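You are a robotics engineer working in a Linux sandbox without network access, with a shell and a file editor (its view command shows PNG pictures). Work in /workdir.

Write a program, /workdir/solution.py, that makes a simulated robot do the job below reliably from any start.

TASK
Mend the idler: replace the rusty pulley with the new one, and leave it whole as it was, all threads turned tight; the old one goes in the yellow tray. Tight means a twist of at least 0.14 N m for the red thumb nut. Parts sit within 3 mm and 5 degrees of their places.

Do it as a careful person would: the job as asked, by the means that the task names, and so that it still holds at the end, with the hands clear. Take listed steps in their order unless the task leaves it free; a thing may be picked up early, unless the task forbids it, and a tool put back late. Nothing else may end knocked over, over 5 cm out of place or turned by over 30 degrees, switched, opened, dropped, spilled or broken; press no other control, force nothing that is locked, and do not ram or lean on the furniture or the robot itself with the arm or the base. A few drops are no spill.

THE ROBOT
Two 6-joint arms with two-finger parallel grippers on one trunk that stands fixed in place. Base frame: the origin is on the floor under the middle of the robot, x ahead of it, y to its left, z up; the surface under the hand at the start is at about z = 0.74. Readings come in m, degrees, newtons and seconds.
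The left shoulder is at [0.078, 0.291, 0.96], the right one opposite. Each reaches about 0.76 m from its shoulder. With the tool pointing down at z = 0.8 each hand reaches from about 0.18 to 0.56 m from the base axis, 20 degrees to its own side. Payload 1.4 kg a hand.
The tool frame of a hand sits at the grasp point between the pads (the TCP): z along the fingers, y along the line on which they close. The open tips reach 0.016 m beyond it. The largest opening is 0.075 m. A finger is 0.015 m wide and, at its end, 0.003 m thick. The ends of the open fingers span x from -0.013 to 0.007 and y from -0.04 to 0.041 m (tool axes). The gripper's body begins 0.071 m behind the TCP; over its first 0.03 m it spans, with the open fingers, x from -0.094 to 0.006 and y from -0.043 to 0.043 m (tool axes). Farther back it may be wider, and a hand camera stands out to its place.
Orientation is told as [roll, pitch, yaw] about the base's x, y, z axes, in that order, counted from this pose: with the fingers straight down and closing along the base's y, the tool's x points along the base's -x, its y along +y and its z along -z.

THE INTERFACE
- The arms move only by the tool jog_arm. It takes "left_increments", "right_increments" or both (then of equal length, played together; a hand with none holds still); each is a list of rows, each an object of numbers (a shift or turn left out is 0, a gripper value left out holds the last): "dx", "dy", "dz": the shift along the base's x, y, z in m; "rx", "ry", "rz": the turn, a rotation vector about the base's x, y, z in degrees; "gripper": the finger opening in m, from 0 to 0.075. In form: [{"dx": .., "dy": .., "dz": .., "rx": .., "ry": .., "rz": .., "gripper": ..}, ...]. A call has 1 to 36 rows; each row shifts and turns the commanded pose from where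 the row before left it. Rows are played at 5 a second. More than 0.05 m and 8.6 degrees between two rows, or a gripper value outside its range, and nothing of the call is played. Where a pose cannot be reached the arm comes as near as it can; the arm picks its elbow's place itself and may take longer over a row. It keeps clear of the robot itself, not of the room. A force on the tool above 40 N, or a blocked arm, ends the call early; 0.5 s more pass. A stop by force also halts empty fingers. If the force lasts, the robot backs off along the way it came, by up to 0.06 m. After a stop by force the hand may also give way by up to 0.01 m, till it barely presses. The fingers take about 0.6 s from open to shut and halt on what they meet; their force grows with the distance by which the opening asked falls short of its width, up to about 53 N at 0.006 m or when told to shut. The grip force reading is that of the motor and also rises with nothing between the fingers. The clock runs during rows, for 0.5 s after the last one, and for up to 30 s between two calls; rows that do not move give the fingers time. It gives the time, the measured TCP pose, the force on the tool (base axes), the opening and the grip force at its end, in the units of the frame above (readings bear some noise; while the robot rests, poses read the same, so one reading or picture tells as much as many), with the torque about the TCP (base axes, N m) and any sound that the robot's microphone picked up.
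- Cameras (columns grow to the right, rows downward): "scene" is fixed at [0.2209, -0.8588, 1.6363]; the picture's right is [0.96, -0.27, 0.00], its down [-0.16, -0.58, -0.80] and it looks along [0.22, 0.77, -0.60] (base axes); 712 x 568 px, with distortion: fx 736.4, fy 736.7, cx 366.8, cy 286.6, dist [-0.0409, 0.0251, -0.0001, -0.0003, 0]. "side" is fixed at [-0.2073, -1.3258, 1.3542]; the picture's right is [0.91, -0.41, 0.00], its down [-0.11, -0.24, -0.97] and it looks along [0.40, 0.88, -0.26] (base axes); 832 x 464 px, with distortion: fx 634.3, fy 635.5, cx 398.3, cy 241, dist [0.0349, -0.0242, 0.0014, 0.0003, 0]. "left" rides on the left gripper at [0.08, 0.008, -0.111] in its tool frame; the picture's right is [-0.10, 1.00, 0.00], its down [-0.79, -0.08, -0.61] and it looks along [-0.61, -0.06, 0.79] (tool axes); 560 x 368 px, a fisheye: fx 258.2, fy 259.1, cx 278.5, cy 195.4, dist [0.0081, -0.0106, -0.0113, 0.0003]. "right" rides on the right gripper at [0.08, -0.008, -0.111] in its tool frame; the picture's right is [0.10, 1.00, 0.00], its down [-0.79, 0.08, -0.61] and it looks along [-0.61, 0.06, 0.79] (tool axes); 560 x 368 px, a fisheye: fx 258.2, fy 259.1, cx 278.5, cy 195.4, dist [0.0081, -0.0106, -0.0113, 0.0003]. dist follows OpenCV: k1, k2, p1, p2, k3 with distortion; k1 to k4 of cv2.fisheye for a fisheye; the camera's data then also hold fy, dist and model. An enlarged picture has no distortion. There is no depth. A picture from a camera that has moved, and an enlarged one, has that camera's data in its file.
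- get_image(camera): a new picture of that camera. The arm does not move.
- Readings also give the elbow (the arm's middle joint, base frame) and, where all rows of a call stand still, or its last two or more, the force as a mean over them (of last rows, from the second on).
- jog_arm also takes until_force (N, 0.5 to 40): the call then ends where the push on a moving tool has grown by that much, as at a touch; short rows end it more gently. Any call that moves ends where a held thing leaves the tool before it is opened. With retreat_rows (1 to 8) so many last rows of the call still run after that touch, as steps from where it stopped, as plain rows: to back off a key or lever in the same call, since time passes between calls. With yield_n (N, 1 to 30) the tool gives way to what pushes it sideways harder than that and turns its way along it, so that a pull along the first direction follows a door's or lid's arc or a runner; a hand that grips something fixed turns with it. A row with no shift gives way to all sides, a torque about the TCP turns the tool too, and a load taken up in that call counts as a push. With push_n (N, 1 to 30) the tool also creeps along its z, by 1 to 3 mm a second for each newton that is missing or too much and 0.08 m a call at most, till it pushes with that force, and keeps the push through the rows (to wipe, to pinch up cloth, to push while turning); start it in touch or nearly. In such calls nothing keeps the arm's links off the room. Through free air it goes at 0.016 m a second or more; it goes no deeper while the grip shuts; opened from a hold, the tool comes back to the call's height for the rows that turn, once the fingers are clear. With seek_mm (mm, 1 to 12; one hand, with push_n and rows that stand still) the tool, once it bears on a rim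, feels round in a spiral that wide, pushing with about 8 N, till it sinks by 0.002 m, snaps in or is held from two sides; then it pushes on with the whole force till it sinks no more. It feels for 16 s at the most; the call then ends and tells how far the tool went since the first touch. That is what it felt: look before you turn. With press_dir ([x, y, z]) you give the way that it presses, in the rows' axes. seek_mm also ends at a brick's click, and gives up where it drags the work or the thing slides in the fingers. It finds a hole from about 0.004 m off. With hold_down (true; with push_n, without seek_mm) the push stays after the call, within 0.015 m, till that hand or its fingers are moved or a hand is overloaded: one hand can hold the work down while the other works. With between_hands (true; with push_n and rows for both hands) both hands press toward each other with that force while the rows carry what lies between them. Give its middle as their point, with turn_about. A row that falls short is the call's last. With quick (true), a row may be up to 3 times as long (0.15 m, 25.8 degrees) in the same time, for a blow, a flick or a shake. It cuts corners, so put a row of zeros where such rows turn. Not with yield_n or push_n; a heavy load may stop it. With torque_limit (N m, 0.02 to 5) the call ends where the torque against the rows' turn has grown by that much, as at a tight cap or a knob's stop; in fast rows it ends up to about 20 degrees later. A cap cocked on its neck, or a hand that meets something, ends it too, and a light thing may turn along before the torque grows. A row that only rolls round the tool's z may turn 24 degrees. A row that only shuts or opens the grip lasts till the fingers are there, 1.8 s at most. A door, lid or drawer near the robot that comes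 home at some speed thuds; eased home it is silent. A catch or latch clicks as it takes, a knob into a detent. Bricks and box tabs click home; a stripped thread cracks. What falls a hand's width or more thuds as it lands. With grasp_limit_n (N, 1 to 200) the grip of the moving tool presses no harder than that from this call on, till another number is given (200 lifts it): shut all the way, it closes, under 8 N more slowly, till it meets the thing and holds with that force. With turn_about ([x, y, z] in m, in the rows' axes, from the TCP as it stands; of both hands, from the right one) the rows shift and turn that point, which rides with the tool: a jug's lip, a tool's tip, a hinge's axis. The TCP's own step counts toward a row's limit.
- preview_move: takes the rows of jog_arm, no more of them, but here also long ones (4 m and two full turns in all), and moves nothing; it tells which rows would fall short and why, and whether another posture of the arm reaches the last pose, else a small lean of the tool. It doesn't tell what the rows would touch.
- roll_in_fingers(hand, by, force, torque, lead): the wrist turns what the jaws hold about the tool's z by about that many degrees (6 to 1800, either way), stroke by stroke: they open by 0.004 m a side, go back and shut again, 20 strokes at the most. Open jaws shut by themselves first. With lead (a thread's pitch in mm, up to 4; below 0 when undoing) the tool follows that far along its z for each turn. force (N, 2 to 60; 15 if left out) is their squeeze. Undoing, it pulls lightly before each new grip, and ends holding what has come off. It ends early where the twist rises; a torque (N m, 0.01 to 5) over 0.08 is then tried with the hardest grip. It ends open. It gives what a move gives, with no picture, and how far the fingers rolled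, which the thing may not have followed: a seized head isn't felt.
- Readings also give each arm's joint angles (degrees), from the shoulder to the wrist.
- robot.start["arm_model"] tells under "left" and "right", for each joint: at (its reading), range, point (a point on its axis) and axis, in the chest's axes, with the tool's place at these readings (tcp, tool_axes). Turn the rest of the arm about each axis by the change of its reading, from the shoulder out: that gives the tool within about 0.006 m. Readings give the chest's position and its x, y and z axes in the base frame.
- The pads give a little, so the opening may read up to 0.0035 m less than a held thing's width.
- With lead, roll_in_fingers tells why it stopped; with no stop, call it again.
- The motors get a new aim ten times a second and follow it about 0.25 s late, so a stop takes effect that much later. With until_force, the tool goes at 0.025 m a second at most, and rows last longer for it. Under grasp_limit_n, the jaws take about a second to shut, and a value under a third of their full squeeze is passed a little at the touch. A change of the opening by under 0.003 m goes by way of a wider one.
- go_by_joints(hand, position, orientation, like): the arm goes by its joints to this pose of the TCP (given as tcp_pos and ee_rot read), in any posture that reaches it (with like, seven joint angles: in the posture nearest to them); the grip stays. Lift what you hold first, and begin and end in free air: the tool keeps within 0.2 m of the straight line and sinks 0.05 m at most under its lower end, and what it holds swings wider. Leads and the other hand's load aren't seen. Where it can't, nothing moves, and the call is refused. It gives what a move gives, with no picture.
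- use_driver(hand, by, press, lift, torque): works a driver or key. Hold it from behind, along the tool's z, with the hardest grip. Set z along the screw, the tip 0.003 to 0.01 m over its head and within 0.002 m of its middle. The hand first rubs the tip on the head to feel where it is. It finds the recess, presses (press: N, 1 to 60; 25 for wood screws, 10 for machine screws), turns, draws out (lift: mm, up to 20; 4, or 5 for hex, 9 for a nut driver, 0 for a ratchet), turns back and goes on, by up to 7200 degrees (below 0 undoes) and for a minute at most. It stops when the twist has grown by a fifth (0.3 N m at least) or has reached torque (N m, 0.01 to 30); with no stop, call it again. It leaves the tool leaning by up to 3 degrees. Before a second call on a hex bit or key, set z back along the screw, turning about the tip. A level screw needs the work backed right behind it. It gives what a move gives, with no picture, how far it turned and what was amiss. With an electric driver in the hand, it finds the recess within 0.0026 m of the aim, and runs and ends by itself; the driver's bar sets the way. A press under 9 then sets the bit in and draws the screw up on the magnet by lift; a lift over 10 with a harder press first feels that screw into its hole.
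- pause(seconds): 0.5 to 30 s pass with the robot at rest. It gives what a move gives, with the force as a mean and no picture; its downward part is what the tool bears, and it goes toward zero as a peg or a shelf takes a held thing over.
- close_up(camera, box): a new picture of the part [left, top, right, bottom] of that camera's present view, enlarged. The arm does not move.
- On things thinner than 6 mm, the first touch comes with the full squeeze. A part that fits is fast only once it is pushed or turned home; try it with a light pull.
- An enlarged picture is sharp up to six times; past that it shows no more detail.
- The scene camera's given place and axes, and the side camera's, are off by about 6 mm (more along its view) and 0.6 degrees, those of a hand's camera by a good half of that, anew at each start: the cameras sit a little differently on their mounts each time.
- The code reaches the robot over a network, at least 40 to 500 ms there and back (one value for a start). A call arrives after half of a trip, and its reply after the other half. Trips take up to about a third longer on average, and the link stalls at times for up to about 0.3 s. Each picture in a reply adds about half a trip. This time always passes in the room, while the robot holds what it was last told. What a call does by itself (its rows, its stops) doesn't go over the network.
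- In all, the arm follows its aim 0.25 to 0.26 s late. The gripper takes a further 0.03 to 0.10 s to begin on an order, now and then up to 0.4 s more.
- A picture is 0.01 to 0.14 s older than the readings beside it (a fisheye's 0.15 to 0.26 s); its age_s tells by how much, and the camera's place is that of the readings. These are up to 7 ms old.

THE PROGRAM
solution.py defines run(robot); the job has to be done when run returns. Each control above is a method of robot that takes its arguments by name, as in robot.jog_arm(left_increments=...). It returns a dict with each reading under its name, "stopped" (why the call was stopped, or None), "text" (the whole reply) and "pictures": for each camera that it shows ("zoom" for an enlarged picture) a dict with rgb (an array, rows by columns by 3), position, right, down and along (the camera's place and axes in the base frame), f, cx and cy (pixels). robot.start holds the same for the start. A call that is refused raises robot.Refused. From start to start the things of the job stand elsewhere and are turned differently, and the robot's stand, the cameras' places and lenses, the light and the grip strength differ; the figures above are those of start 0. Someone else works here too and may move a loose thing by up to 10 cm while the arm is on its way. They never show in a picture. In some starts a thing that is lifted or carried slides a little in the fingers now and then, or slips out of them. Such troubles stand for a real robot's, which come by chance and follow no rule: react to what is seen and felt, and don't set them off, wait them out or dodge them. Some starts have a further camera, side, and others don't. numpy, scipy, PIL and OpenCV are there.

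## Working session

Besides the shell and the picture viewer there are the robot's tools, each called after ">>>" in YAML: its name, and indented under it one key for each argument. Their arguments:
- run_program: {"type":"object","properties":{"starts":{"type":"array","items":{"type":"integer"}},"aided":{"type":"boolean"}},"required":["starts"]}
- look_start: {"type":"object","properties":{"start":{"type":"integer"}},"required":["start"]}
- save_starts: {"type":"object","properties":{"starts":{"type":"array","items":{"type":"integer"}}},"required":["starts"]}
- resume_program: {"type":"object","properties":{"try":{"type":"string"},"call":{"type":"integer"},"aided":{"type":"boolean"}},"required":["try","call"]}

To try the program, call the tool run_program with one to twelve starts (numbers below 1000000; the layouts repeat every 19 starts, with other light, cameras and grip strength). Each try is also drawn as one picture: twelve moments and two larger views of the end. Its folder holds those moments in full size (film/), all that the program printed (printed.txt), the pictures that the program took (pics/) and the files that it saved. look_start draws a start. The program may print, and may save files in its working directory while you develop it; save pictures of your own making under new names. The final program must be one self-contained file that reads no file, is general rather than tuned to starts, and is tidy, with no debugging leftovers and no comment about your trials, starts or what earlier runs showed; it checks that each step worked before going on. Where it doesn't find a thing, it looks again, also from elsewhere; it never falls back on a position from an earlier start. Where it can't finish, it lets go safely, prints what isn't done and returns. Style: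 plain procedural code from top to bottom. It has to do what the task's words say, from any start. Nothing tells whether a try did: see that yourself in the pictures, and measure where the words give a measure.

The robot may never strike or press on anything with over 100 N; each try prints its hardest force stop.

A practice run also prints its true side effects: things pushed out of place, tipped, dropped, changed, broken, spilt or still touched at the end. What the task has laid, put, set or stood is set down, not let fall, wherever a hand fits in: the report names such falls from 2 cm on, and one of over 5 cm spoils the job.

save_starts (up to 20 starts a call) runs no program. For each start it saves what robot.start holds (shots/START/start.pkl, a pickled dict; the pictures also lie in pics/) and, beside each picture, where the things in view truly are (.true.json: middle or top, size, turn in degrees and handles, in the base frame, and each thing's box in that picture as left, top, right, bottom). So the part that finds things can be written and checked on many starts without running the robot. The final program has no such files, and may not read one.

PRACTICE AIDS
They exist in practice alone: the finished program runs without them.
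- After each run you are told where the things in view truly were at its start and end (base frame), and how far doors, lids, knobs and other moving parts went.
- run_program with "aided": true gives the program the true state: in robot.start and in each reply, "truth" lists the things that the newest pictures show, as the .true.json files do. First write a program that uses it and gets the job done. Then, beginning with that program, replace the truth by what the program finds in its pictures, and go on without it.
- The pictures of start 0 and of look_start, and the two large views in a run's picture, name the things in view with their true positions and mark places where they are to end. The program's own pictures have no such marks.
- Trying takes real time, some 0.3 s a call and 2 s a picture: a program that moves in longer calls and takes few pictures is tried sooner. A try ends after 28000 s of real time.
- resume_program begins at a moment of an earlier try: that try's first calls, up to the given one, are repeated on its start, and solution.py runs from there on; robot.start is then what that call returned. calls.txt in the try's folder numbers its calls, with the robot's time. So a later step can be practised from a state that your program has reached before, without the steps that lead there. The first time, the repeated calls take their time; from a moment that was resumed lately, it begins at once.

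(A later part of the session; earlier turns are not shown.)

```bash
cd /workdir
cat > dev/lg.sh <<'EOF'
#!/bin/bash
# lg.sh run from to
grep -v "twist_at\|whereabouts" /workdir/runs/$1/dev.txt | awk -v a=$2 -v b=$3 '{c=substr($1,2)+0; if(c>=a&&c<=b)print}' | grep -v "${4:-fit idler}" | sed 's/  */ /g; s/np.float64//g' | cut -c1-${5:-125}
EOF
chmod +x dev/lg.sh; echo 54; dev/lg.sh 016_start54 178 188; echo 52; dev/lg.sh 016_start52 118 145;  dev/lg.sh 016_start52 164 176; dev/lg.sh 016_start52 236 246
```

```text
54
c180 t395 fit rusty pulley p41 q0.95 off [ 0.4 -1.3 2.2] [-0.2 0.3 -0. ]
c180 t395 see_part rusty pulley = <[-40.7 106.8 6.2] y-12 l0.4>
c180 t395 ===== put the new pulley on
c180 t395 plan new pulley idler = left <[ 5.8 0. 19.1] y180 l149.0> idler
c180 t395 > pick_up left new pulley
c182 t400 fit new pulley p42 q0.95 off [-2.2 -4. 2.5] [-0.4 0.1 0. ]
c182 t400 see_part new pulley = <[ -75.9 -100.5 2.5] y-0 l0.4>
c186 t407 > put_on left
c187 t410 ** [call 187 t410] STOP stopped in row 3 (left hand): the force on the tool passed its limit at 40 N (the readings 
c187 t410 ** put the new pulley on: the arm stopped: stopped in row 3 (left hand): the force on the tool passed its limit at 
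c187 t410 > set_down left table
c187 t410 table_spot left new pulley = <[135. 60. 0.] y0 l0.0>
c188 t412 ** [call 188 t412] STOP stopped in row 4 (left hand): the force on the tool passed its limit at 40 N (the readings 
c188 t412 ** put the new pulley on: the arm stopped: stopped in row 4 (left hand): the force on the tool passed its limit at 
c188 t412 > set_down left table
c188 t412 table_spot left new pulley = <[135. 60. 0.] y0 l0.0>
52
c122 t345 slide (-17, 2.5) {} came -12.8 z -0.9 F [-4.9 0.8 4.6] w 22.9
c125 t348 fit thumb nut p32 q0.90 off [0.1 0. 0. ] [ 0.2 -0. 0. ]
c125 t348 see_part thumb nut = <[-75.4 89.4 0. ] y-12 l0.2>
c125 t348 ===== take the bridge off
c125 t348 plan bridge table = left <[ 4.7 0. 18.3] y-0 l158.0> table
c125 t348 > pick_up left bridge
c128 t352 fit bridge p34 q0.74 off [ 0.4 -0.1 -0. ] [-0.6 -1.1 0. ]
c128 t352 see_part bridge = <[ 0.4 -0.1 74. ] y0 l1.3>
c136 t367 slide ((20.5), 6) {'give': 4.5} came 19.1 z 96.0 F [ 0.7 0.5 -2.4] w 17.0
c137 t369 > set_down left table
c137 t369 table_spot left bridge = <[ 0. 144. 0.] y0 l0.0>
c139 t371 table_spot left bridge = <[ 0. 144. 0.] y0 l0.0>
c140 t371 fit bridge p36 q0.74 off [-1.1 0.1 -1.1] [-0.6 0.7 0.1]
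c141 t376 ** take the bridge off: it slipped out of the fingers
c142 t377 > locate bridge
c144 t380 likely_places bridge = <[ 0. 147. 0.] y18 l0.0>
c145 t380 fit bridge p38 q0.93 off [-0. -0.7 -1. ] [ 0.3 -1.2 -0.5]
c145 t380 see_part bridge = <[ 0.2 146.3 -1. ] y18 l1.2>
c145 t380 ===== put the rusty pulley in the tray
c145 t380 plan rusty pulley tray = left <[ 4.9 0. 18.9] y180 l158.0> tray
c145 t380 > pick_up left rusty pulley
c166 t415 slide (-17, 2.5) {} came -0.0 z 36.0 F [ 0.3 -0.9 -1.5] w 26.7
c169 t419 fit rusty pulley p43 q0.98 off [0.6 0.4 0.5] [-0.1 -0.3 -0. ]
c169 t419 see_part rusty pulley = <[190.6 31.9 4.5] y23 l0.4>
c169 t419 ===== put the new pulley on
c169 t419 plan new pulley idler = left <[ 4.9 0. 18.9] y180 l158.0> idler
c169 t419 > pick_up left new pulley
c171 t421 fit new pulley p44 q0.87 off [-0.7 -2.8 -3.2] [-0.3 -0.2 0. ]
c171 t421 see_part new pulley = <[-20.5 -76.6 -3.2] y-0 l0.3>
c173 t432 ** [call 173 t432] STOP stopped in row 36 (left hand): the force on the tool passed its limit at 46 N (the readings
c173 t432 ** put the new pulley on: the arm stopped: stopped in row 36 (left hand): the force on the tool passed its limit at
c173 t432 plan new pulley idler = left <[ 4.9 0. 18.9] y180 l158.0> idler
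c173 t432 > pick_up left new pulley
c175 t436 fit new pulley p45 q0.90 off [-3.7 -0.2 0.8] [-0.5 0.5 0. ]
c175 t436 see_part new pulley = <[-20.1 -73.3 0.8] y-0 l0.7>
c239 t531 fit bridge p68 q0.88 off [-0.2 -0.2 -1.5] [-0.7 0.1 0.3]
c239 t531 see_part bridge = <[-0.2 -0.2 72.5] y0 l0.8>
c239 t531 ===== screw the first nut tight
c239 t531 plan thumb nut idler = left <[ 5.1 0. 19.2] y180 l158.0> idler
c239 t531 > pick_up left thumb nut
c241 t536 fit thumb nut p69 q0.84 off [-0.3 -1.1 -2.2] [ 0.2 -0.4 0. ]
c241 t536 see_part thumb nut = <[80.4 91.6 -2.2] y-12 l0.4>
c244 t542 ** screw the first nut tight: something is in the way of the fingers
c244 t542 plan thumb nut idler = left <[ 5.1 0. 19.2] y180 l158.0> idler
c244 t542 > pick_up left thumb nut
c246 t544 fit thumb nut p70 q0.80 off [-1.7 -2. -2.3] [-0.1 -0.3 0. ]
c246 t544 see_part thumb nut = <[79.9 91. -2.3] y-12 l0.3>
```

```bash
cd /workdir; ls; wc -l src/*; cat src/a_core.py src/b_models.py
```

```text
dev
m1.png
m2.png
pics
runs
shots
solution.py
src
start0
truth_summary.py
  157 src/a_core.py
  104 src/b_models.py
  120 src/c_vision.py
  222 src/d_motion.py
  192 src/e_idler.py
  103 src/f_loose.py
   75 src/g_plan.py
  125 src/h_handle.py
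   95 src/i_nuts.py
   83 src/y_job.py
 1276 total
"""Replaces the rusty pulley of the idler with the new one.

Lengths are in millimetres and angles in degrees; the robot's metres appear only where it is called.
Places are in the idler's frame: the origin is on the table under its middle, x runs along its rail,
y towards the robot and z up. Each arm learns its own joint errors from pictures of the idler.
"""
from types import SimpleNamespace

import cv2
import numpy as np
from scipy.optimize import least_squares
from scipy.spatial import ConvexHull

UP = np.array([0.0, 0.0, 1.0])
LEVEL = np.eye(3)
FINGERS_DOWN = np.diag([-1.0, 1.0, -1.0])
MOVING_JOINTS = [0, 1, 3, 4, 5, 6]
TABLE_HEIGHT = 740.0


# ---------------------------------------------------------------- geometry

def turn(vector):
    return cv2.Rodrigues(np.radians(np.asarray(vector, float)))[0]


def turn_vector(rotation):
    return np.degrees(cv2.Rodrigues(np.ascontiguousarray(rotation))[0].ravel())


def yawed(angle):
    return turn([0, 0, angle])


def heading(vector):
    return np.degrees(np.arctan2(vector[1], vector[0]))


def wrapped(angle, period=360):
    return (angle + period / 2) % period - period / 2


def length(vector):
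    return np.linalg.norm(vector, axis=-1)


def pose(rotation, place=(0, 0, 0)):
    frame = np.eye(4)
    frame[:3, :3], frame[:3, 3] = rotation, place
    return frame


def inverse(frame):
    return pose(frame[:3, :3].T, -frame[:3, :3].T @ frame[:3, 3])


def apply(frame, points):
    return np.asarray(points, float) @ frame[:3, :3].T + frame[:3, 3]


def shifted(frame, shift):
    return pose(frame[:3, :3], frame[:3, 3] + shift)


def lean(frame):
    """The angle between a frame's z and the vertical."""
    return np.degrees(np.arccos(np.clip(frame[2, 2], -1, 1)))


def rotation_from(columns):
    left, _, right = np.linalg.svd(np.array(columns, float).T)
    return left @ right


def corners(half_x, half_y, bottom, top):
    return np.array([[x, y, z] for x in (-half_x, half_x) for y in (-half_y, half_y) for z in (bottom, top)], float)


# A solid is convex and given by its faces: rows of outward normal and offset.

def block(half_x, half_y, bottom, top, radius=0.0, x=0.0):
    angle = np.radians(np.arange(16) * 22.5)
    cos, sin = np.cos(angle), np.sin(angle)
    offset = cos * x + abs(cos) * (half_x - radius) + abs(sin) * (half_y - radius) + radius
    return np.vstack([np.c_[cos, sin, 0 * cos, offset], [0, 0, 1, top], [0, 0, -1, -bottom]])


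def drum(radius, bottom, top, x=0.0):
    return block(radius, radius, bottom, top, radius, x)


def hull(points):
    return ConvexHull(points).equations * [1, 1, 1, -1]


def placed(solids, frame):
    normals = [solid[:, :3] @ frame[:3, :3].T for solid in solids]
    return [np.c_[normal, solid[:, 3] + normal @ frame[:3, 3]] for normal, solid in zip(normals, solids)]


def distance_to(solids, points):
    return np.min([(points @ solid[:, :3].T - solid[:, 3]).max(1) for solid in solids], axis=0)


def hidden(points, eye, solids):
    """Which of the points lie behind one of the solids."""
    result = np.zeros(len(points), bool)
    for solid in solids:
        outside = points @ solid[:, :3].T - solid[:, 3] + 0.4
        rate = (eye - points) @ solid[:, :3].T
        crossing = -outside / np.where(abs(rate) < 1e-9, 1e-9, rate)
        result |= np.where(rate < 0, crossing, 0).max(1) < np.where(rate >= 0, crossing, 1).min(1).clip(None, 1)
    return result


# An outline is the edges that a thing shows to an eye: rows of point and direction.

NO_EDGE = np.zeros((0, 6))


def line(start, end, step=3.0):
    start, span = np.array(start, float), np.subtract(end, start)
    count = max(2, int(length(span) / step))
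    along = (np.arange(count) + 0.5) / count
    return np.c_[start + along[:, None] * span, np.tile(span / length(span), (count, 1))]


def ring(radius, z, count, x=0.0, y=0.0, middle=0.0, span=360.0):
    angle = np.radians(middle + span * ((np.arange(count) + 0.5) / count - 0.5))
    cos, sin = np.cos(angle), np.sin(angle)
    return np.c_[x + radius * cos, y + radius * sin, z + 0 * cos, -sin, cos, 0 * cos]


def flanks(radius, bottom, top, eye, x=0.0):
    towards = eye[:2] - [x, 0]
    if length(towards) < 1.05 * radius:
        return NO_EDGE
    side = np.degrees(np.arccos(radius / length(towards)))
    feet = [yawed(heading(towards) + s * side)[:, 0] * radius + [x, 0, 0] for s in (-1, 1)]
    return np.vstack([line(foot + bottom * UP, foot + top * UP, 1.5) for foot in feet])


def rounded_edge(start, end, radius, outward, eye):
    """The silhouette of a rounded edge, where the eye sees it as one."""
    start, end = np.array(start, float), np.array(end, float)
    normal = np.cross(end - start, eye - start)
    normal *= np.sign(normal @ outward) / length(normal)
    return line(start + radius * normal, end + radius * normal) if (normal * outward).min() > -0.05 else NO_EDGE


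def rounded_rim(edges, radius, eye):
    """The silhouette of a rim that is rounded about these points of a ring."""
    normals = np.cross(edges[:, 3:], eye - edges[:, :3])
    normals *= (radius * np.sign((normals * edges[:, :3])[:, :2].sum(1)) / length(normals))[:, None]
    return edges + np.c_[normals, 0 * normals]


# ---------------------------------------------------------------- shapes

STUD_X = 30.0
STUD_TOP = 94.5
PULLEY_SEAT, BRIDGE_SEAT, NUT_SEAT = 60.0, 74.0, 83.0
PITCH = 1.0
THREAD = 6.4

TABLE_SOLID = block(1000, 1000, -30, 0)
IDLER_SOLIDS = [block(75, 29.9, 0, 10, 6), block(99.9, 9.6, 11.8, 30.8), block(47, 17, 11, 25, 2), block(49.7, 17.7, 32.4, 44.5, 6)]
IDLER_SOLIDS += [drum(*size, x) for size in ((14.8, 46, 60), (7.5, 60, 72), (3, 72, STUD_TOP)) for x in (-STUD_X, STUD_X)]
IDLER_BOX = np.vstack([corners(100, 30, 0, 35), corners(40, 10, 80, 100)])


def idler_outline(eye):
    edges = [ring(1.5, 48.3, 8)]
    for s in (1, -1):
        for t in (1, -1):
            for z, up in ((13.45, -1), (29.2, 1)):
                edges.append(rounded_edge([s * 53, t * 8, z], [s * 99, t * 8, z], 2.07, [0, t, up], eye))
                edges.append(line([s * 99.9, t * 10, z + up * 0.5], [s * 99.9, t * 10, z - up * 3], 1))
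            edges.append(line([s * 99.9, t * 4.5, 31.25], [s * 99.9, t * 8.5, 31.25], 1))
            edges.append(ring(1.5, 14.3, 10, s * 66.05, t * 21))
        edges.append(rounded_edge([-66, s * 29.6, 10.2], [66, s * 29.6, 10.2], 0.3, [0, s, 1], eye))
        edges.append(rounded_edge([s * 74.6, -22, 10.2], [s * 74.6, 22, 10.2], 0.3, [s, 0, 1], eye))
        edges.append(rounded_edge([-42, s * 18.07, 32.4], [42, s * 18.07, 32.4], 0, [0, s, -1], eye))
        edges.append(rounded_edge([s * 50.1, -12, 32.4], [s * 50.1, 12, 32.4], 0, [s, 0, -1], eye))
        edges.append(rounded_edge([-42, s * 17.3, 44.3], [42, s * 17.3, 44.3], 0.8, [0, s, 1], eye))
        edges.append(rounded_edge([s * 49.3, -12, 44.3], [s * 49.3, 12, 44.3], 0.8, [s, 0, 1], eye))
        edges.append(flanks(2.95, 75, 93, eye, s * STUD_X))
        if s * eye[1] > 30:
            edges.append(line([-42, s * 18, 44.5], [42, s * 18, 44.5]))
        if s * eye[0] > 60:
            edges.append(line([s * 50, -12, 44.5], [s * 50, 12, 44.5]))
    return np.vstack(edges)


def nut_outline(eye):
    return np.vstack([ring(11.64, 13.7, 36), ring(11.8, 2.8, 36), flanks(11.95, 4, 13, eye), ring(3.7, 13.7, 12)])


def pulley_outline(eye):
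    near, side = heading(eye), np.sign(eye[2] - 7)
    return np.vstack([ring(7.65, 7 + 7 * side, 24), ring(4.85, 7 + 7 * side, 16),
                      rounded_rim(ring(13.25, 7 + 6.3 * side, 28, middle=near + 180, span=220), 0.7, eye),
                      rounded_rim(ring(13.25, 7 - 6.3 * side, 20, middle=near, span=190), 0.7, eye)])


def bridge_outline(eye):
    edges = []
    for s in (1, -1):
        edges += [ring(10.47, z, 24, s * STUD_X, middle=90 - s * 90, span=230) for z in (0.1, 8.9)]
        edges += [line([-23, s * 9, z], [23, s * 9, z]) for z in (0.1, 8.05)]
        edges.append(ring(3.5, 8 if eye[2] > 4.5 else 1, 10, s * STUD_X, middle=heading(eye - [s * STUD_X, 0, 0]) + 180, span=220))
        edges.append(flanks(10.5, 1, 8, eye, s * STUD_X))
    return np.vstack(edges)


# Of each loose thing: patch is half the area of its colour, grip how high over its foot the fingertips take it,
# and play how far over its seat it may be and still count as put on.

NUT = dict(name='thumb nut', colour='red', patch=(7, 7), round=True, threaded=True, width=23.8, height=14.0, grip=4.8, play=8.5,
           outline=nut_outline, solids=[drum(11.6, 2.8, 13.7)], box=corners(12, 12, 0, 14))
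PULLEY = dict(name='new pulley', colour='grey', patch=(8, 8), round=True, threaded=False, width=28.0, height=14.0, grip=4.5, play=2.0,
              outline=pulley_outline, solids=[drum(12, 0.5, 13.5), drum(13.5, 12.3, 13.9), drum(13.5, 0.1, 1.7)],
              box=corners(14, 14, 0, 14))
RUSTY = dict(PULLEY, name='rusty pulley', colour='rust')
BRIDGE = dict(name='bridge', colour='blue', patch=(36, 7), round=False, threaded=False, width=18.0, height=9.0, grip=3.8, play=2.0,
              outline=bridge_outline, solids=[block(30, 9, 0, 8), drum(10.4, 0, 9, STUD_X), drum(10.4, 0, 9, -STUD_X)],
              box=corners(40.5, 10.5, 0, 9))
TRAY = dict(name='yellow tray', colour='yellow', patch=(52, 42), round=False, height=25.0,
            solids=[block(55, 45, 0, 3)] + [block(2, 45, 0, 25, x=x) for x in (-53, 53)]
            + placed([block(2, 55, 0, 25, x=y) for y in (-43, 43)], pose(yawed(90))))
TRAY_FLOOR = 4.0


def hand_points(opening):
    """Points on the outside of the fingers, the gripper's body and its camera."""
    half = opening / 2
    sections = [[(7, half + 3, 14.5), (-4, half + 3, 14.5), (-4, half, 14.5), (7, half, 14.5)],
                [(7, half + 8, -14), (-30, half + 8, -14), (-30, half, -14), (7, half, -14)],
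                [(7, 45, -71), (-94, 45, -71), (-94, 0, -71), (7, 0, -71)],
                [(100, 28, -88), (55, 28, -88), (55, 0, -88), (100, 0, -88)]]
    edges = [line(a, b, 4) for near, far in zip(sections, sections[1:3]) for a, b in zip(near, far)]
    edges += [line(a, b, 6) for section in sections for a, b in zip(section, section[1:] + section[:1])]
    points = np.vstack(edges)[:, :3]
    return np.vstack([points, points * [1, -1, 1]])


def finger_solids(opening):
    tip = np.array([[x, y, 15] for x in (8, -5) for y in (-1, 4)])
    waist = np.array([[x, y, -14] for x in (8, -31) for y in (-1, 9)])
    root = np.array([[x, y, -70] for x in (8, -95) for y in (-1, 34)])
    return [hull((np.vstack([waist, end]) + [0, opening / 2, 0]) * [1, s, 1]) for end in (tip, root) for s in (1, -1)]


def finger_outline(opening):
    spine = np.array([[6.6, 3.94, 8], [6.61, 7.74, -13.48], [6.91, 18.61, -40]])
    pad = np.array([[5, 0, 13.44], [-4.13, 0, 13.44], [-16.61, 0.02, -0.28], [-31.67, 1.02, -17]])
    pieces = zip([*spine[:2], *pad[:3]], [*spine[1:], *pad[1:]], (0.9, 0.6, 0.8, 0.9, 0.9))
    edges = np.vstack([line(a + 0.1 * (b - a), a + share * (b - a), 1.2) for a, b, share in pieces])
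    return np.vstack([(edges + [0, opening / 2, 0, 0, 0, 0]) * [1, s, 1, 1, s, 1] for s in (1, -1)])
```

```bash
cd /workdir; cat src/c_vision.py src/d_motion.py
```

```text
# ---------------------------------------------------------------- pictures

def camera_pose(picture):
    return pose(rotation_from([picture['right'], picture['down'], picture['along']]), np.multiply(picture['position'], 1000))


def pixels(picture, points):
    """Where points, given in the camera's frame, lie in the picture."""
    flat = points[..., :2] / np.maximum(points[..., 2:], 1e-3)
    if 'dist' in picture:
        radius, k = np.maximum(length(flat), 1e-9)[..., None], picture['dist']
        if picture['model'] == 'fisheye':
            angle = np.arctan(radius)
            flat = flat / radius * angle * np.polyval([*k[3::-1], 1], angle ** 2)
        else:
            flat = flat * np.polyval([k[1], k[0], 1], np.minimum(radius, 1) ** 2)
    return flat * [picture['f'], picture.get('fy', picture['f'])] + [picture['cx'] - 0.5, picture['cy'] - 0.5]


def inside(picture, spots, margin=4):
    return (spots.min(-1) > margin) & (spots < np.subtract(picture['rgb'].shape[1::-1], margin + 1)).all(-1)


def tones(picture):
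    if 'tones' not in picture:
        picture['tones'] = cv2.GaussianBlur(16 * np.sqrt(picture['rgb'].astype('f4')), (0, 0), 0.7)
    return picture['tones']


def shown_edges(picture, shape, frame, screens):
    """The edges of a shape, posed in the camera's frame, that the picture shows: points, pixels and normals."""
    eye = inverse(frame)[:3, 3]
    edges = shape.outline(eye)
    edges = edges[~hidden(edges[:, :3], eye, shape.solids + placed(screens, inverse(frame)))]
    seen = apply(frame, edges[:, :3])
    spots = pixels(picture, seen)
    run = pixels(picture, apply(frame, edges[:, :3] + 0.1 * edges[:, 3:])) - spots
    normals = run[:, ::-1] * [1, -1] / np.maximum(length(run), 1e-9)[:, None]
    keep = inside(picture, spots) & (seen[:, 2] > 20)
    return edges[keep, :3], spots[keep], normals[keep]


def nearest_edges(picture, spots, normals, reach):
    """How far along its normal each spot lies from the best edge within reach, and how strong that is."""
    steps = np.arange(-reach - 1, reach + 1.01, 0.5)
    profile = 0
    for aside in (-1.5, 0, 1.5):
        grid = (spots + aside * normals[:, ::-1] * [-1, 1])[:, None] + steps[:, None] * normals[:, None]
        profile += cv2.remap(tones(picture), grid.astype('f4'), None, cv2.INTER_CUBIC, borderMode=cv2.BORDER_REPLICATE) / 3
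    slope = length(profile[:, 2:] - profile[:, :-2])
    before, here, after, steps = slope[:, :-2], slope[:, 1:-1], slope[:, 2:], steps[2:-2]
    peaks = here * ((here >= after) & (here > before))
    best = np.arange(len(spots)), (peaks * np.exp(-0.5 * (steps / reach) ** 2)).argmax(1)
    fraction = 0.25 * (before - after)[best] / np.minimum((before - 2 * here + after)[best], -1e-6)
    return steps[best[1]] + fraction, peaks[best]


def fit_edges(picture, shape, frame, spread, screens=(), reaches=(2.0, 1.3, 0.8, 0.5, 0.4), expected=None):
    """Refines a shape's pose in the camera's frame; gives it and the share of its edges that were found.

    The pose is held near the expected one by six spreads: shifts and turns along the shape's own axes.
    """
    expected = frame if expected is None else expected
    stiffness = np.array(spread, float) ** -2
    scale = picture['f'] / frame[2, 3]
    close = max(0.8, 0.14 * scale)
    for reach in reaches:
        reach = max(2.0, reach * scale)
        points, spots, normals = shown_edges(picture, shape, frame, screens)
        if len(points) < 20:
            return frame, 0.0
        misses, strengths = nearest_edges(picture, spots, normals, reach)
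        seen = apply(frame, points)
        pull = np.c_[normals, -(normals * seen[:, :2]).sum(1) / seen[:, 2]] * (picture['f'] / seen[:, 2:]) @ frame[:3, :3]
        slopes, misses = np.c_[pull, np.radians(np.cross(points, pull))][strengths > 4], misses[strengths > 4]
        strayed = inverse(expected) @ frame
        strayed, step = np.r_[strayed[:3, 3], turn_vector(strayed[:3, :3])], np.zeros(6)
        for width in np.geomspace(reach, max(close / 2, reach / 5), 6):
            weights = 0.3 / (width ** 2 + (misses - slopes @ step) ** 2)
            step = np.linalg.solve(slopes.T @ (weights[:, None] * slopes) + np.diag(stiffness),
                                   slopes.T @ (weights * misses) - stiffness * strayed)
        frame = frame @ pose(turn(step[3:]), step[:3])
    return frame, (abs(misses - slopes @ step) < close).sum() / len(points)


def edge_maps(picture, shrink, border):
    """How much of an edge there is at each place of the shrunk picture, for eight directions."""
    small = cv2.GaussianBlur(cv2.resize(tones(picture), None, fx=shrink, fy=shrink, interpolation=cv2.INTER_AREA), (0, 0), 0.7)
    down, across = np.gradient(small, axis=(0, 1))
    slopes = np.array([length(across * np.cos(angle) + down * np.sin(angle)) for angle in np.arange(8) * np.pi / 8])
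    return np.pad((slopes - np.roll(slopes, 4, 0)).clip(0) / (slopes + 6), [(0, 0), (border, border + 1), (border, border + 1)])


def match_shape(picture, shape, guesses, within, spread, screens=(), grain=1.0, finalists=4):
    """Slides each guessed pose across the picture by up to so many millimetres and refines the best ones."""
    shrink = min(1.0, guesses[0][2, 3] / picture['f'] / grain)
    border = int(within / grain)
    maps, ranked = edge_maps(picture, shrink, border), []
    for guess in guesses:
        _, spots, normals = shown_edges(picture, shape, guess, screens)
        if len(spots) < 20:
            continue
        cells = ((spots + 0.5) * shrink).astype(int)
        ways = np.round(np.arctan2(normals[:, 1], normals[:, 0]) * 8 / np.pi).astype(int) % 8
        score = sum(maps[way, row:row + 2 * border + 1, column:column + 2 * border + 1] for way, (column, row) in zip(ways, cells))
        _, top, _, cell = cv2.minMaxLoc(score)
        slide = (np.array(cell) - border) / shrink / picture['f'] * guess[2, 3]
        ranked.append((top / (len(spots) + 10), shifted(guess, [*slide, 0])))
    ranked.sort(key=lambda entry: -entry[0])
    reaches = np.array([2.0, 1.5, 1.0, 0.7, 0.5, 0.4]) * grain
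    fits = [fit_edges(picture, shape, frame, spread, screens, reaches) for _, frame in ranked[:finalists]]
    best = max(fits, key=lambda entry: entry[1], default=(guesses[0], 0.0))
    return max(best, fit_edges(picture, shape, best[0], spread, screens, reaches), key=lambda entry: entry[1])


def deeper(frame, depth):
    """The same pose moved along the camera's line of sight."""
    return shifted(frame, frame[:3, 3] * depth / length(frame[:3, 3]))


# ---------------------------------------------------------------- arms

REST = {}
TRAVEL_HEIGHT = 120.0


class Mishap(Exception):
    """A step did not work and is to be tried again."""


class Stuck(Exception):
    """The job cannot go on."""


def new_arm(robot, side):
    start = robot.start
    arm = SimpleNamespace(robot=robot, side=side, model=start['arm_model'][side], lens=start['pictures'][side], reply=start,
                          chest=pose(rotation_from(start['chest axes']), np.multiply(start['chest position'], 1000)),
                          base=np.eye(4), offsets=np.zeros(6), views=[], knows_mount=False, table_tint=None,
                          load=None, grasp=None)
    arm.command = read_pose(arm)
    arm.mount = inverse(arm.command) @ camera_pose(arm.lens)
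    arm.shoulder = apply(arm.chest, np.multiply(arm.model['point'][0], 1000))
    return arm


def reading(arm, name):
    return np.array(arm.reply[f'{arm.side}_{name}'])


def opening(arm):
    return 1000 * float(reading(arm, 'grip_width'))


def read_pose(arm):
    roll, pitch, yaw = reading(arm, 'ee_rot')
    return pose(yawed(yaw) @ turn([0, pitch, 0]) @ turn([roll, 0, 0]) @ FINGERS_DOWN, 1000 * reading(arm, 'tcp_pos'))


def forward(arm, joints):
    """The tool's pose in the robot's base frame at these joint angles, and its motion per radian of each."""
    model, frame, axes, pivots = arm.model, arm.chest, [], []
    for angle, joint in zip(joints, MOVING_JOINTS):
        axis, pivot = np.divide(model['axis'][joint], length(model['axis'][joint])), np.multiply(model['point'][joint], 1000)
        axes.append(frame[:3, :3] @ axis)
        pivots.append(apply(frame, pivot))
        rotation = turn(axis * (angle - model['at'][joint]))
        frame = frame @ pose(rotation, pivot - rotation @ pivot)
    frame = frame @ pose(rotation_from(model['tool_axes']), np.multiply(model['tcp'], 1000))
    return frame, np.c_[np.cross(axes, frame[:3, 3] - pivots), axes].T


def joints_for(arm, goal):
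    """Joint angles for a pose in the base frame, leaning the tool if need be, and by how much they miss it."""
    low, high = np.array(arm.model['range'])[MOVING_JOINTS].T
    low, high = np.maximum(low + 6, [-180, -180, 18, -180, -180, -180]), high - 6
    joints = reading(arm, 'joint angles')[MOVING_JOINTS].clip(low, high)
    weights = np.array([1, 1, 1, 60, 60, 60])
    for _ in range(30):
        frame, motion = forward(arm, joints)
        miss = weights * np.r_[goal[:3, 3] - frame[:3, 3], np.radians(turn_vector(goal[:3, :3] @ frame[:3, :3].T))]
        motion = motion * weights[:, None]
        wish = motion.T @ miss
        motion[:, ((joints <= low) & (wish < 0)) | ((joints >= high) & (wish > 0))] = 0
        step = np.degrees(np.linalg.solve(motion.T @ motion + np.eye(6), motion.T @ miss))
        if abs(step).max() < 1e-3:
            break
        joints = (joints + step * min(1, 20 / abs(step).max())).clip(low, high)
    return joints, length(miss)


def shortfall(arm, frame):
    """By about how many millimetres and degrees the arm fails to reach a pose."""
    return joints_for(arm, inverse(arm.base) @ frame)[1]


def true_pose(arm, as_read):
    return arm.base @ forward(arm, joints_for(arm, as_read)[0] + arm.offsets)[0]


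def tool_pose(arm):
    return true_pose(arm, read_pose(arm))


def hand_pose(point, yaw, tilt):
    """The tool's pose with the fingertips on both sides of a point, pointing down and by tilt towards yaw."""
    rotation = yawed(yaw) @ turn([0, -tilt, 0]) @ FINGERS_DOWN
    return pose(rotation, point - rotation @ [6.6, 0, 13.4] - yawed(yaw) @ [3.6, 0, 0])


def outward(arm, point):
    return heading(point - apply(arm.base, arm.shoulder))


def grip(width):
    return {'gripper': width / 1000}


def path(start, end, stride, swing=7.5):
    shift, rotation = end[:3, 3] - start[:3, 3], turn_vector(end[:3, :3] @ start[:3, :3].T)
    count = max(1, int(np.ceil(max(length(shift) / stride, length(rotation) / swing))))
    return [pose(turn(rotation * k / count) @ start[:3, :3], start[:3, 3] + shift * k / count) for k in range(1, count + 1)]


def play(arm, steps, **options):
    """Plays poses and grip rows one after the other, and checks that they ran through and that the load is still held."""
    rows, scale = [], 3 if options.get('quick') else 1
    for step in steps:
        if isinstance(step, dict):
            rows.append(dict(step))
            continue
        goal = forward(arm, joints_for(arm, inverse(arm.base) @ step)[0] - arm.offsets)[0]
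        for frame in path(arm.command, goal, 48 * scale, 8.4 * scale):
            values = np.r_[(frame - arm.command)[:3, 3] / 1000, turn_vector(frame[:3, :3] @ arm.command[:3, :3].T)]
            rows.append(dict(zip(('dx', 'dy', 'dz', 'rx', 'ry', 'rz'), values.tolist())))
            arm.command = frame
    for first in range(0, len(rows), 36):
        arm.reply = arm.robot.jog_arm(**{f'{arm.side}_increments': rows[first:first + 36]}, **options)
        if arm.reply['stopped']:
            take_up_lag(arm)
        if arm.load and opening(arm) < arm.load.width - 9:
            arm.load.hint, arm.load = tool_pose(arm) @ arm.grasp, None
            raise Mishap('it slipped out of the fingers')
        if arm.reply['stopped']:
            raise Mishap(f'the arm stopped: {arm.reply["stopped"]}')


def take_up_lag(arm):
    """From here on, count moves from where the tool is rather than from where it was sent."""
    arm.command = read_pose(arm)


def go(arm, *goals, stride=35, then=()):
    stops = [true_pose(arm, arm.command), *goals]
    play(arm, [frame for start, end in zip(stops, goals) for frame in path(start, end, stride)] + [REST, *then])


def rise(arm, height, stride=10):
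    go(arm, shifted(true_pose(arm, arm.command), height * UP), stride=stride)


def descend(arm, goal):
    """Goes down to a pose, working off the lag of the soft joints on the way."""
    go(arm, shifted(goal, 9 * UP), stride=12)
    take_up_lag(arm)
    go(arm, goal, stride=5)
    if tool_pose(arm)[2, 3] > goal[2, 3] + 3:
        rise(arm, 30)
        raise Mishap('something is in the way of the fingers')


def slide(arm, height, step, give=2.5):
    """Moves straight up or down till the tool stays behind by so much, eases off, and tells how far it came."""
    take_up_lag(arm)
    start = tool_pose(arm)
    for sent in np.linspace(0, height, int(np.ceil(abs(height) / step)) + 1)[1:]:
        go(arm, shifted(start, sent * UP), stride=3)
        came = tool_pose(arm)[2, 3] - start[2, 3]
        if abs(sent) - abs(came) > give:
            go(arm, shifted(start, came * UP))
            break
    return came


def travel(arm, goal, height=TRAVEL_HEIGHT, then=()):
    """Goes up, across and down to a pose, keeping the fingertips at least at that height on the way."""
    start = true_pose(arm, arm.command)
    if length(goal[:2, 3] - start[:2, 3]) < 12 and length(turn_vector(goal[:3, :3] @ start[:3, :3].T)) < 20:
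        height = max(start[2, 3], goal[2, 3]) - 15
    first, last = (shifted(frame, UP * max(0, height + 15 - frame[2, 3])) for frame in (start, goal))
    middle = (first[:3, 3] + last[:3, 3]) / 2
    unwound = [pose(hand_pose(middle, outward(arm, middle), 22)[:3, :3], middle)] * bool(first[:3, 1] @ last[:3, 1] < -0.5)
    stops = [first] * bool(first[2, 3] > start[2, 3]) + unwound + [last] + [goal] * bool(last[2, 3] > goal[2, 3])
    go(arm, *stops, then=then)


def withdraw(arm):
    """Takes the arm out of the way, to its own side of the robot."""
    place = [250, np.sign(arm.shoulder[1]) * 400, TABLE_HEIGHT + 260]
    travel(arm, arm.base @ pose(FINGERS_DOWN, place), height=200)


# ---------------------------------------------------------------- the hand's camera

def camera(arm):
    return tool_pose(arm) @ arm.mount


def overview(arm):
    return arm.robot.get_image(camera=arm.side)['pictures'][arm.side]


def close_up(arm, points, margin=5):
    """An enlarged picture of points given in the camera's frame."""
    size = np.array(arm.lens['rgb'].shape[1::-1])
    spots = pixels(arm.lens, points)
    low, high = np.clip([spots.min(0) - margin, spots.max(0) + margin], 0, size)
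    half = np.maximum(high - low, 94) / 2
    middle = np.clip((low + high) / 2, half, size - half)
    box = [int(round(value)) for value in (*(middle - half), *(middle + half))]
    return arm.robot.close_up(camera=arm.side, box=box)['pictures']['zoom']


def screens(arm, with_load=True):
    """What the hand and its load hide, in the camera's frame."""
    load = placed(arm.load.solids, arm.grasp) if arm.load and with_load else []
    return placed(finger_solids(opening(arm) + 1.5 * bool(arm.load)) + load, inverse(arm.mount))


def find_mount(arm):
    """Finds from the open fingers' silhouette where the camera truly sits on the hand."""
    told = inverse(arm.mount)
    picture = close_up(arm, apply(told, [[5, y, z] for y in (-50, 50) for z in (20, -30)]), margin=10)
    edges = finger_outline(opening(arm))
    fingers = SimpleNamespace(outline=lambda eye: edges, solids=[])
    guesses = [shifted(told, [0, 0, depth]) for depth in np.arange(-10, 10.1, 2)]
    frame, quality = match_shape(picture, fingers, guesses, 13, [4, 4, 4, 0.25, 0.25, 0.25], grain=0.8)
    if quality > 0.75:
        arm.mount, arm.knows_mount = inverse(frame), True
    return arm.knows_mount
```

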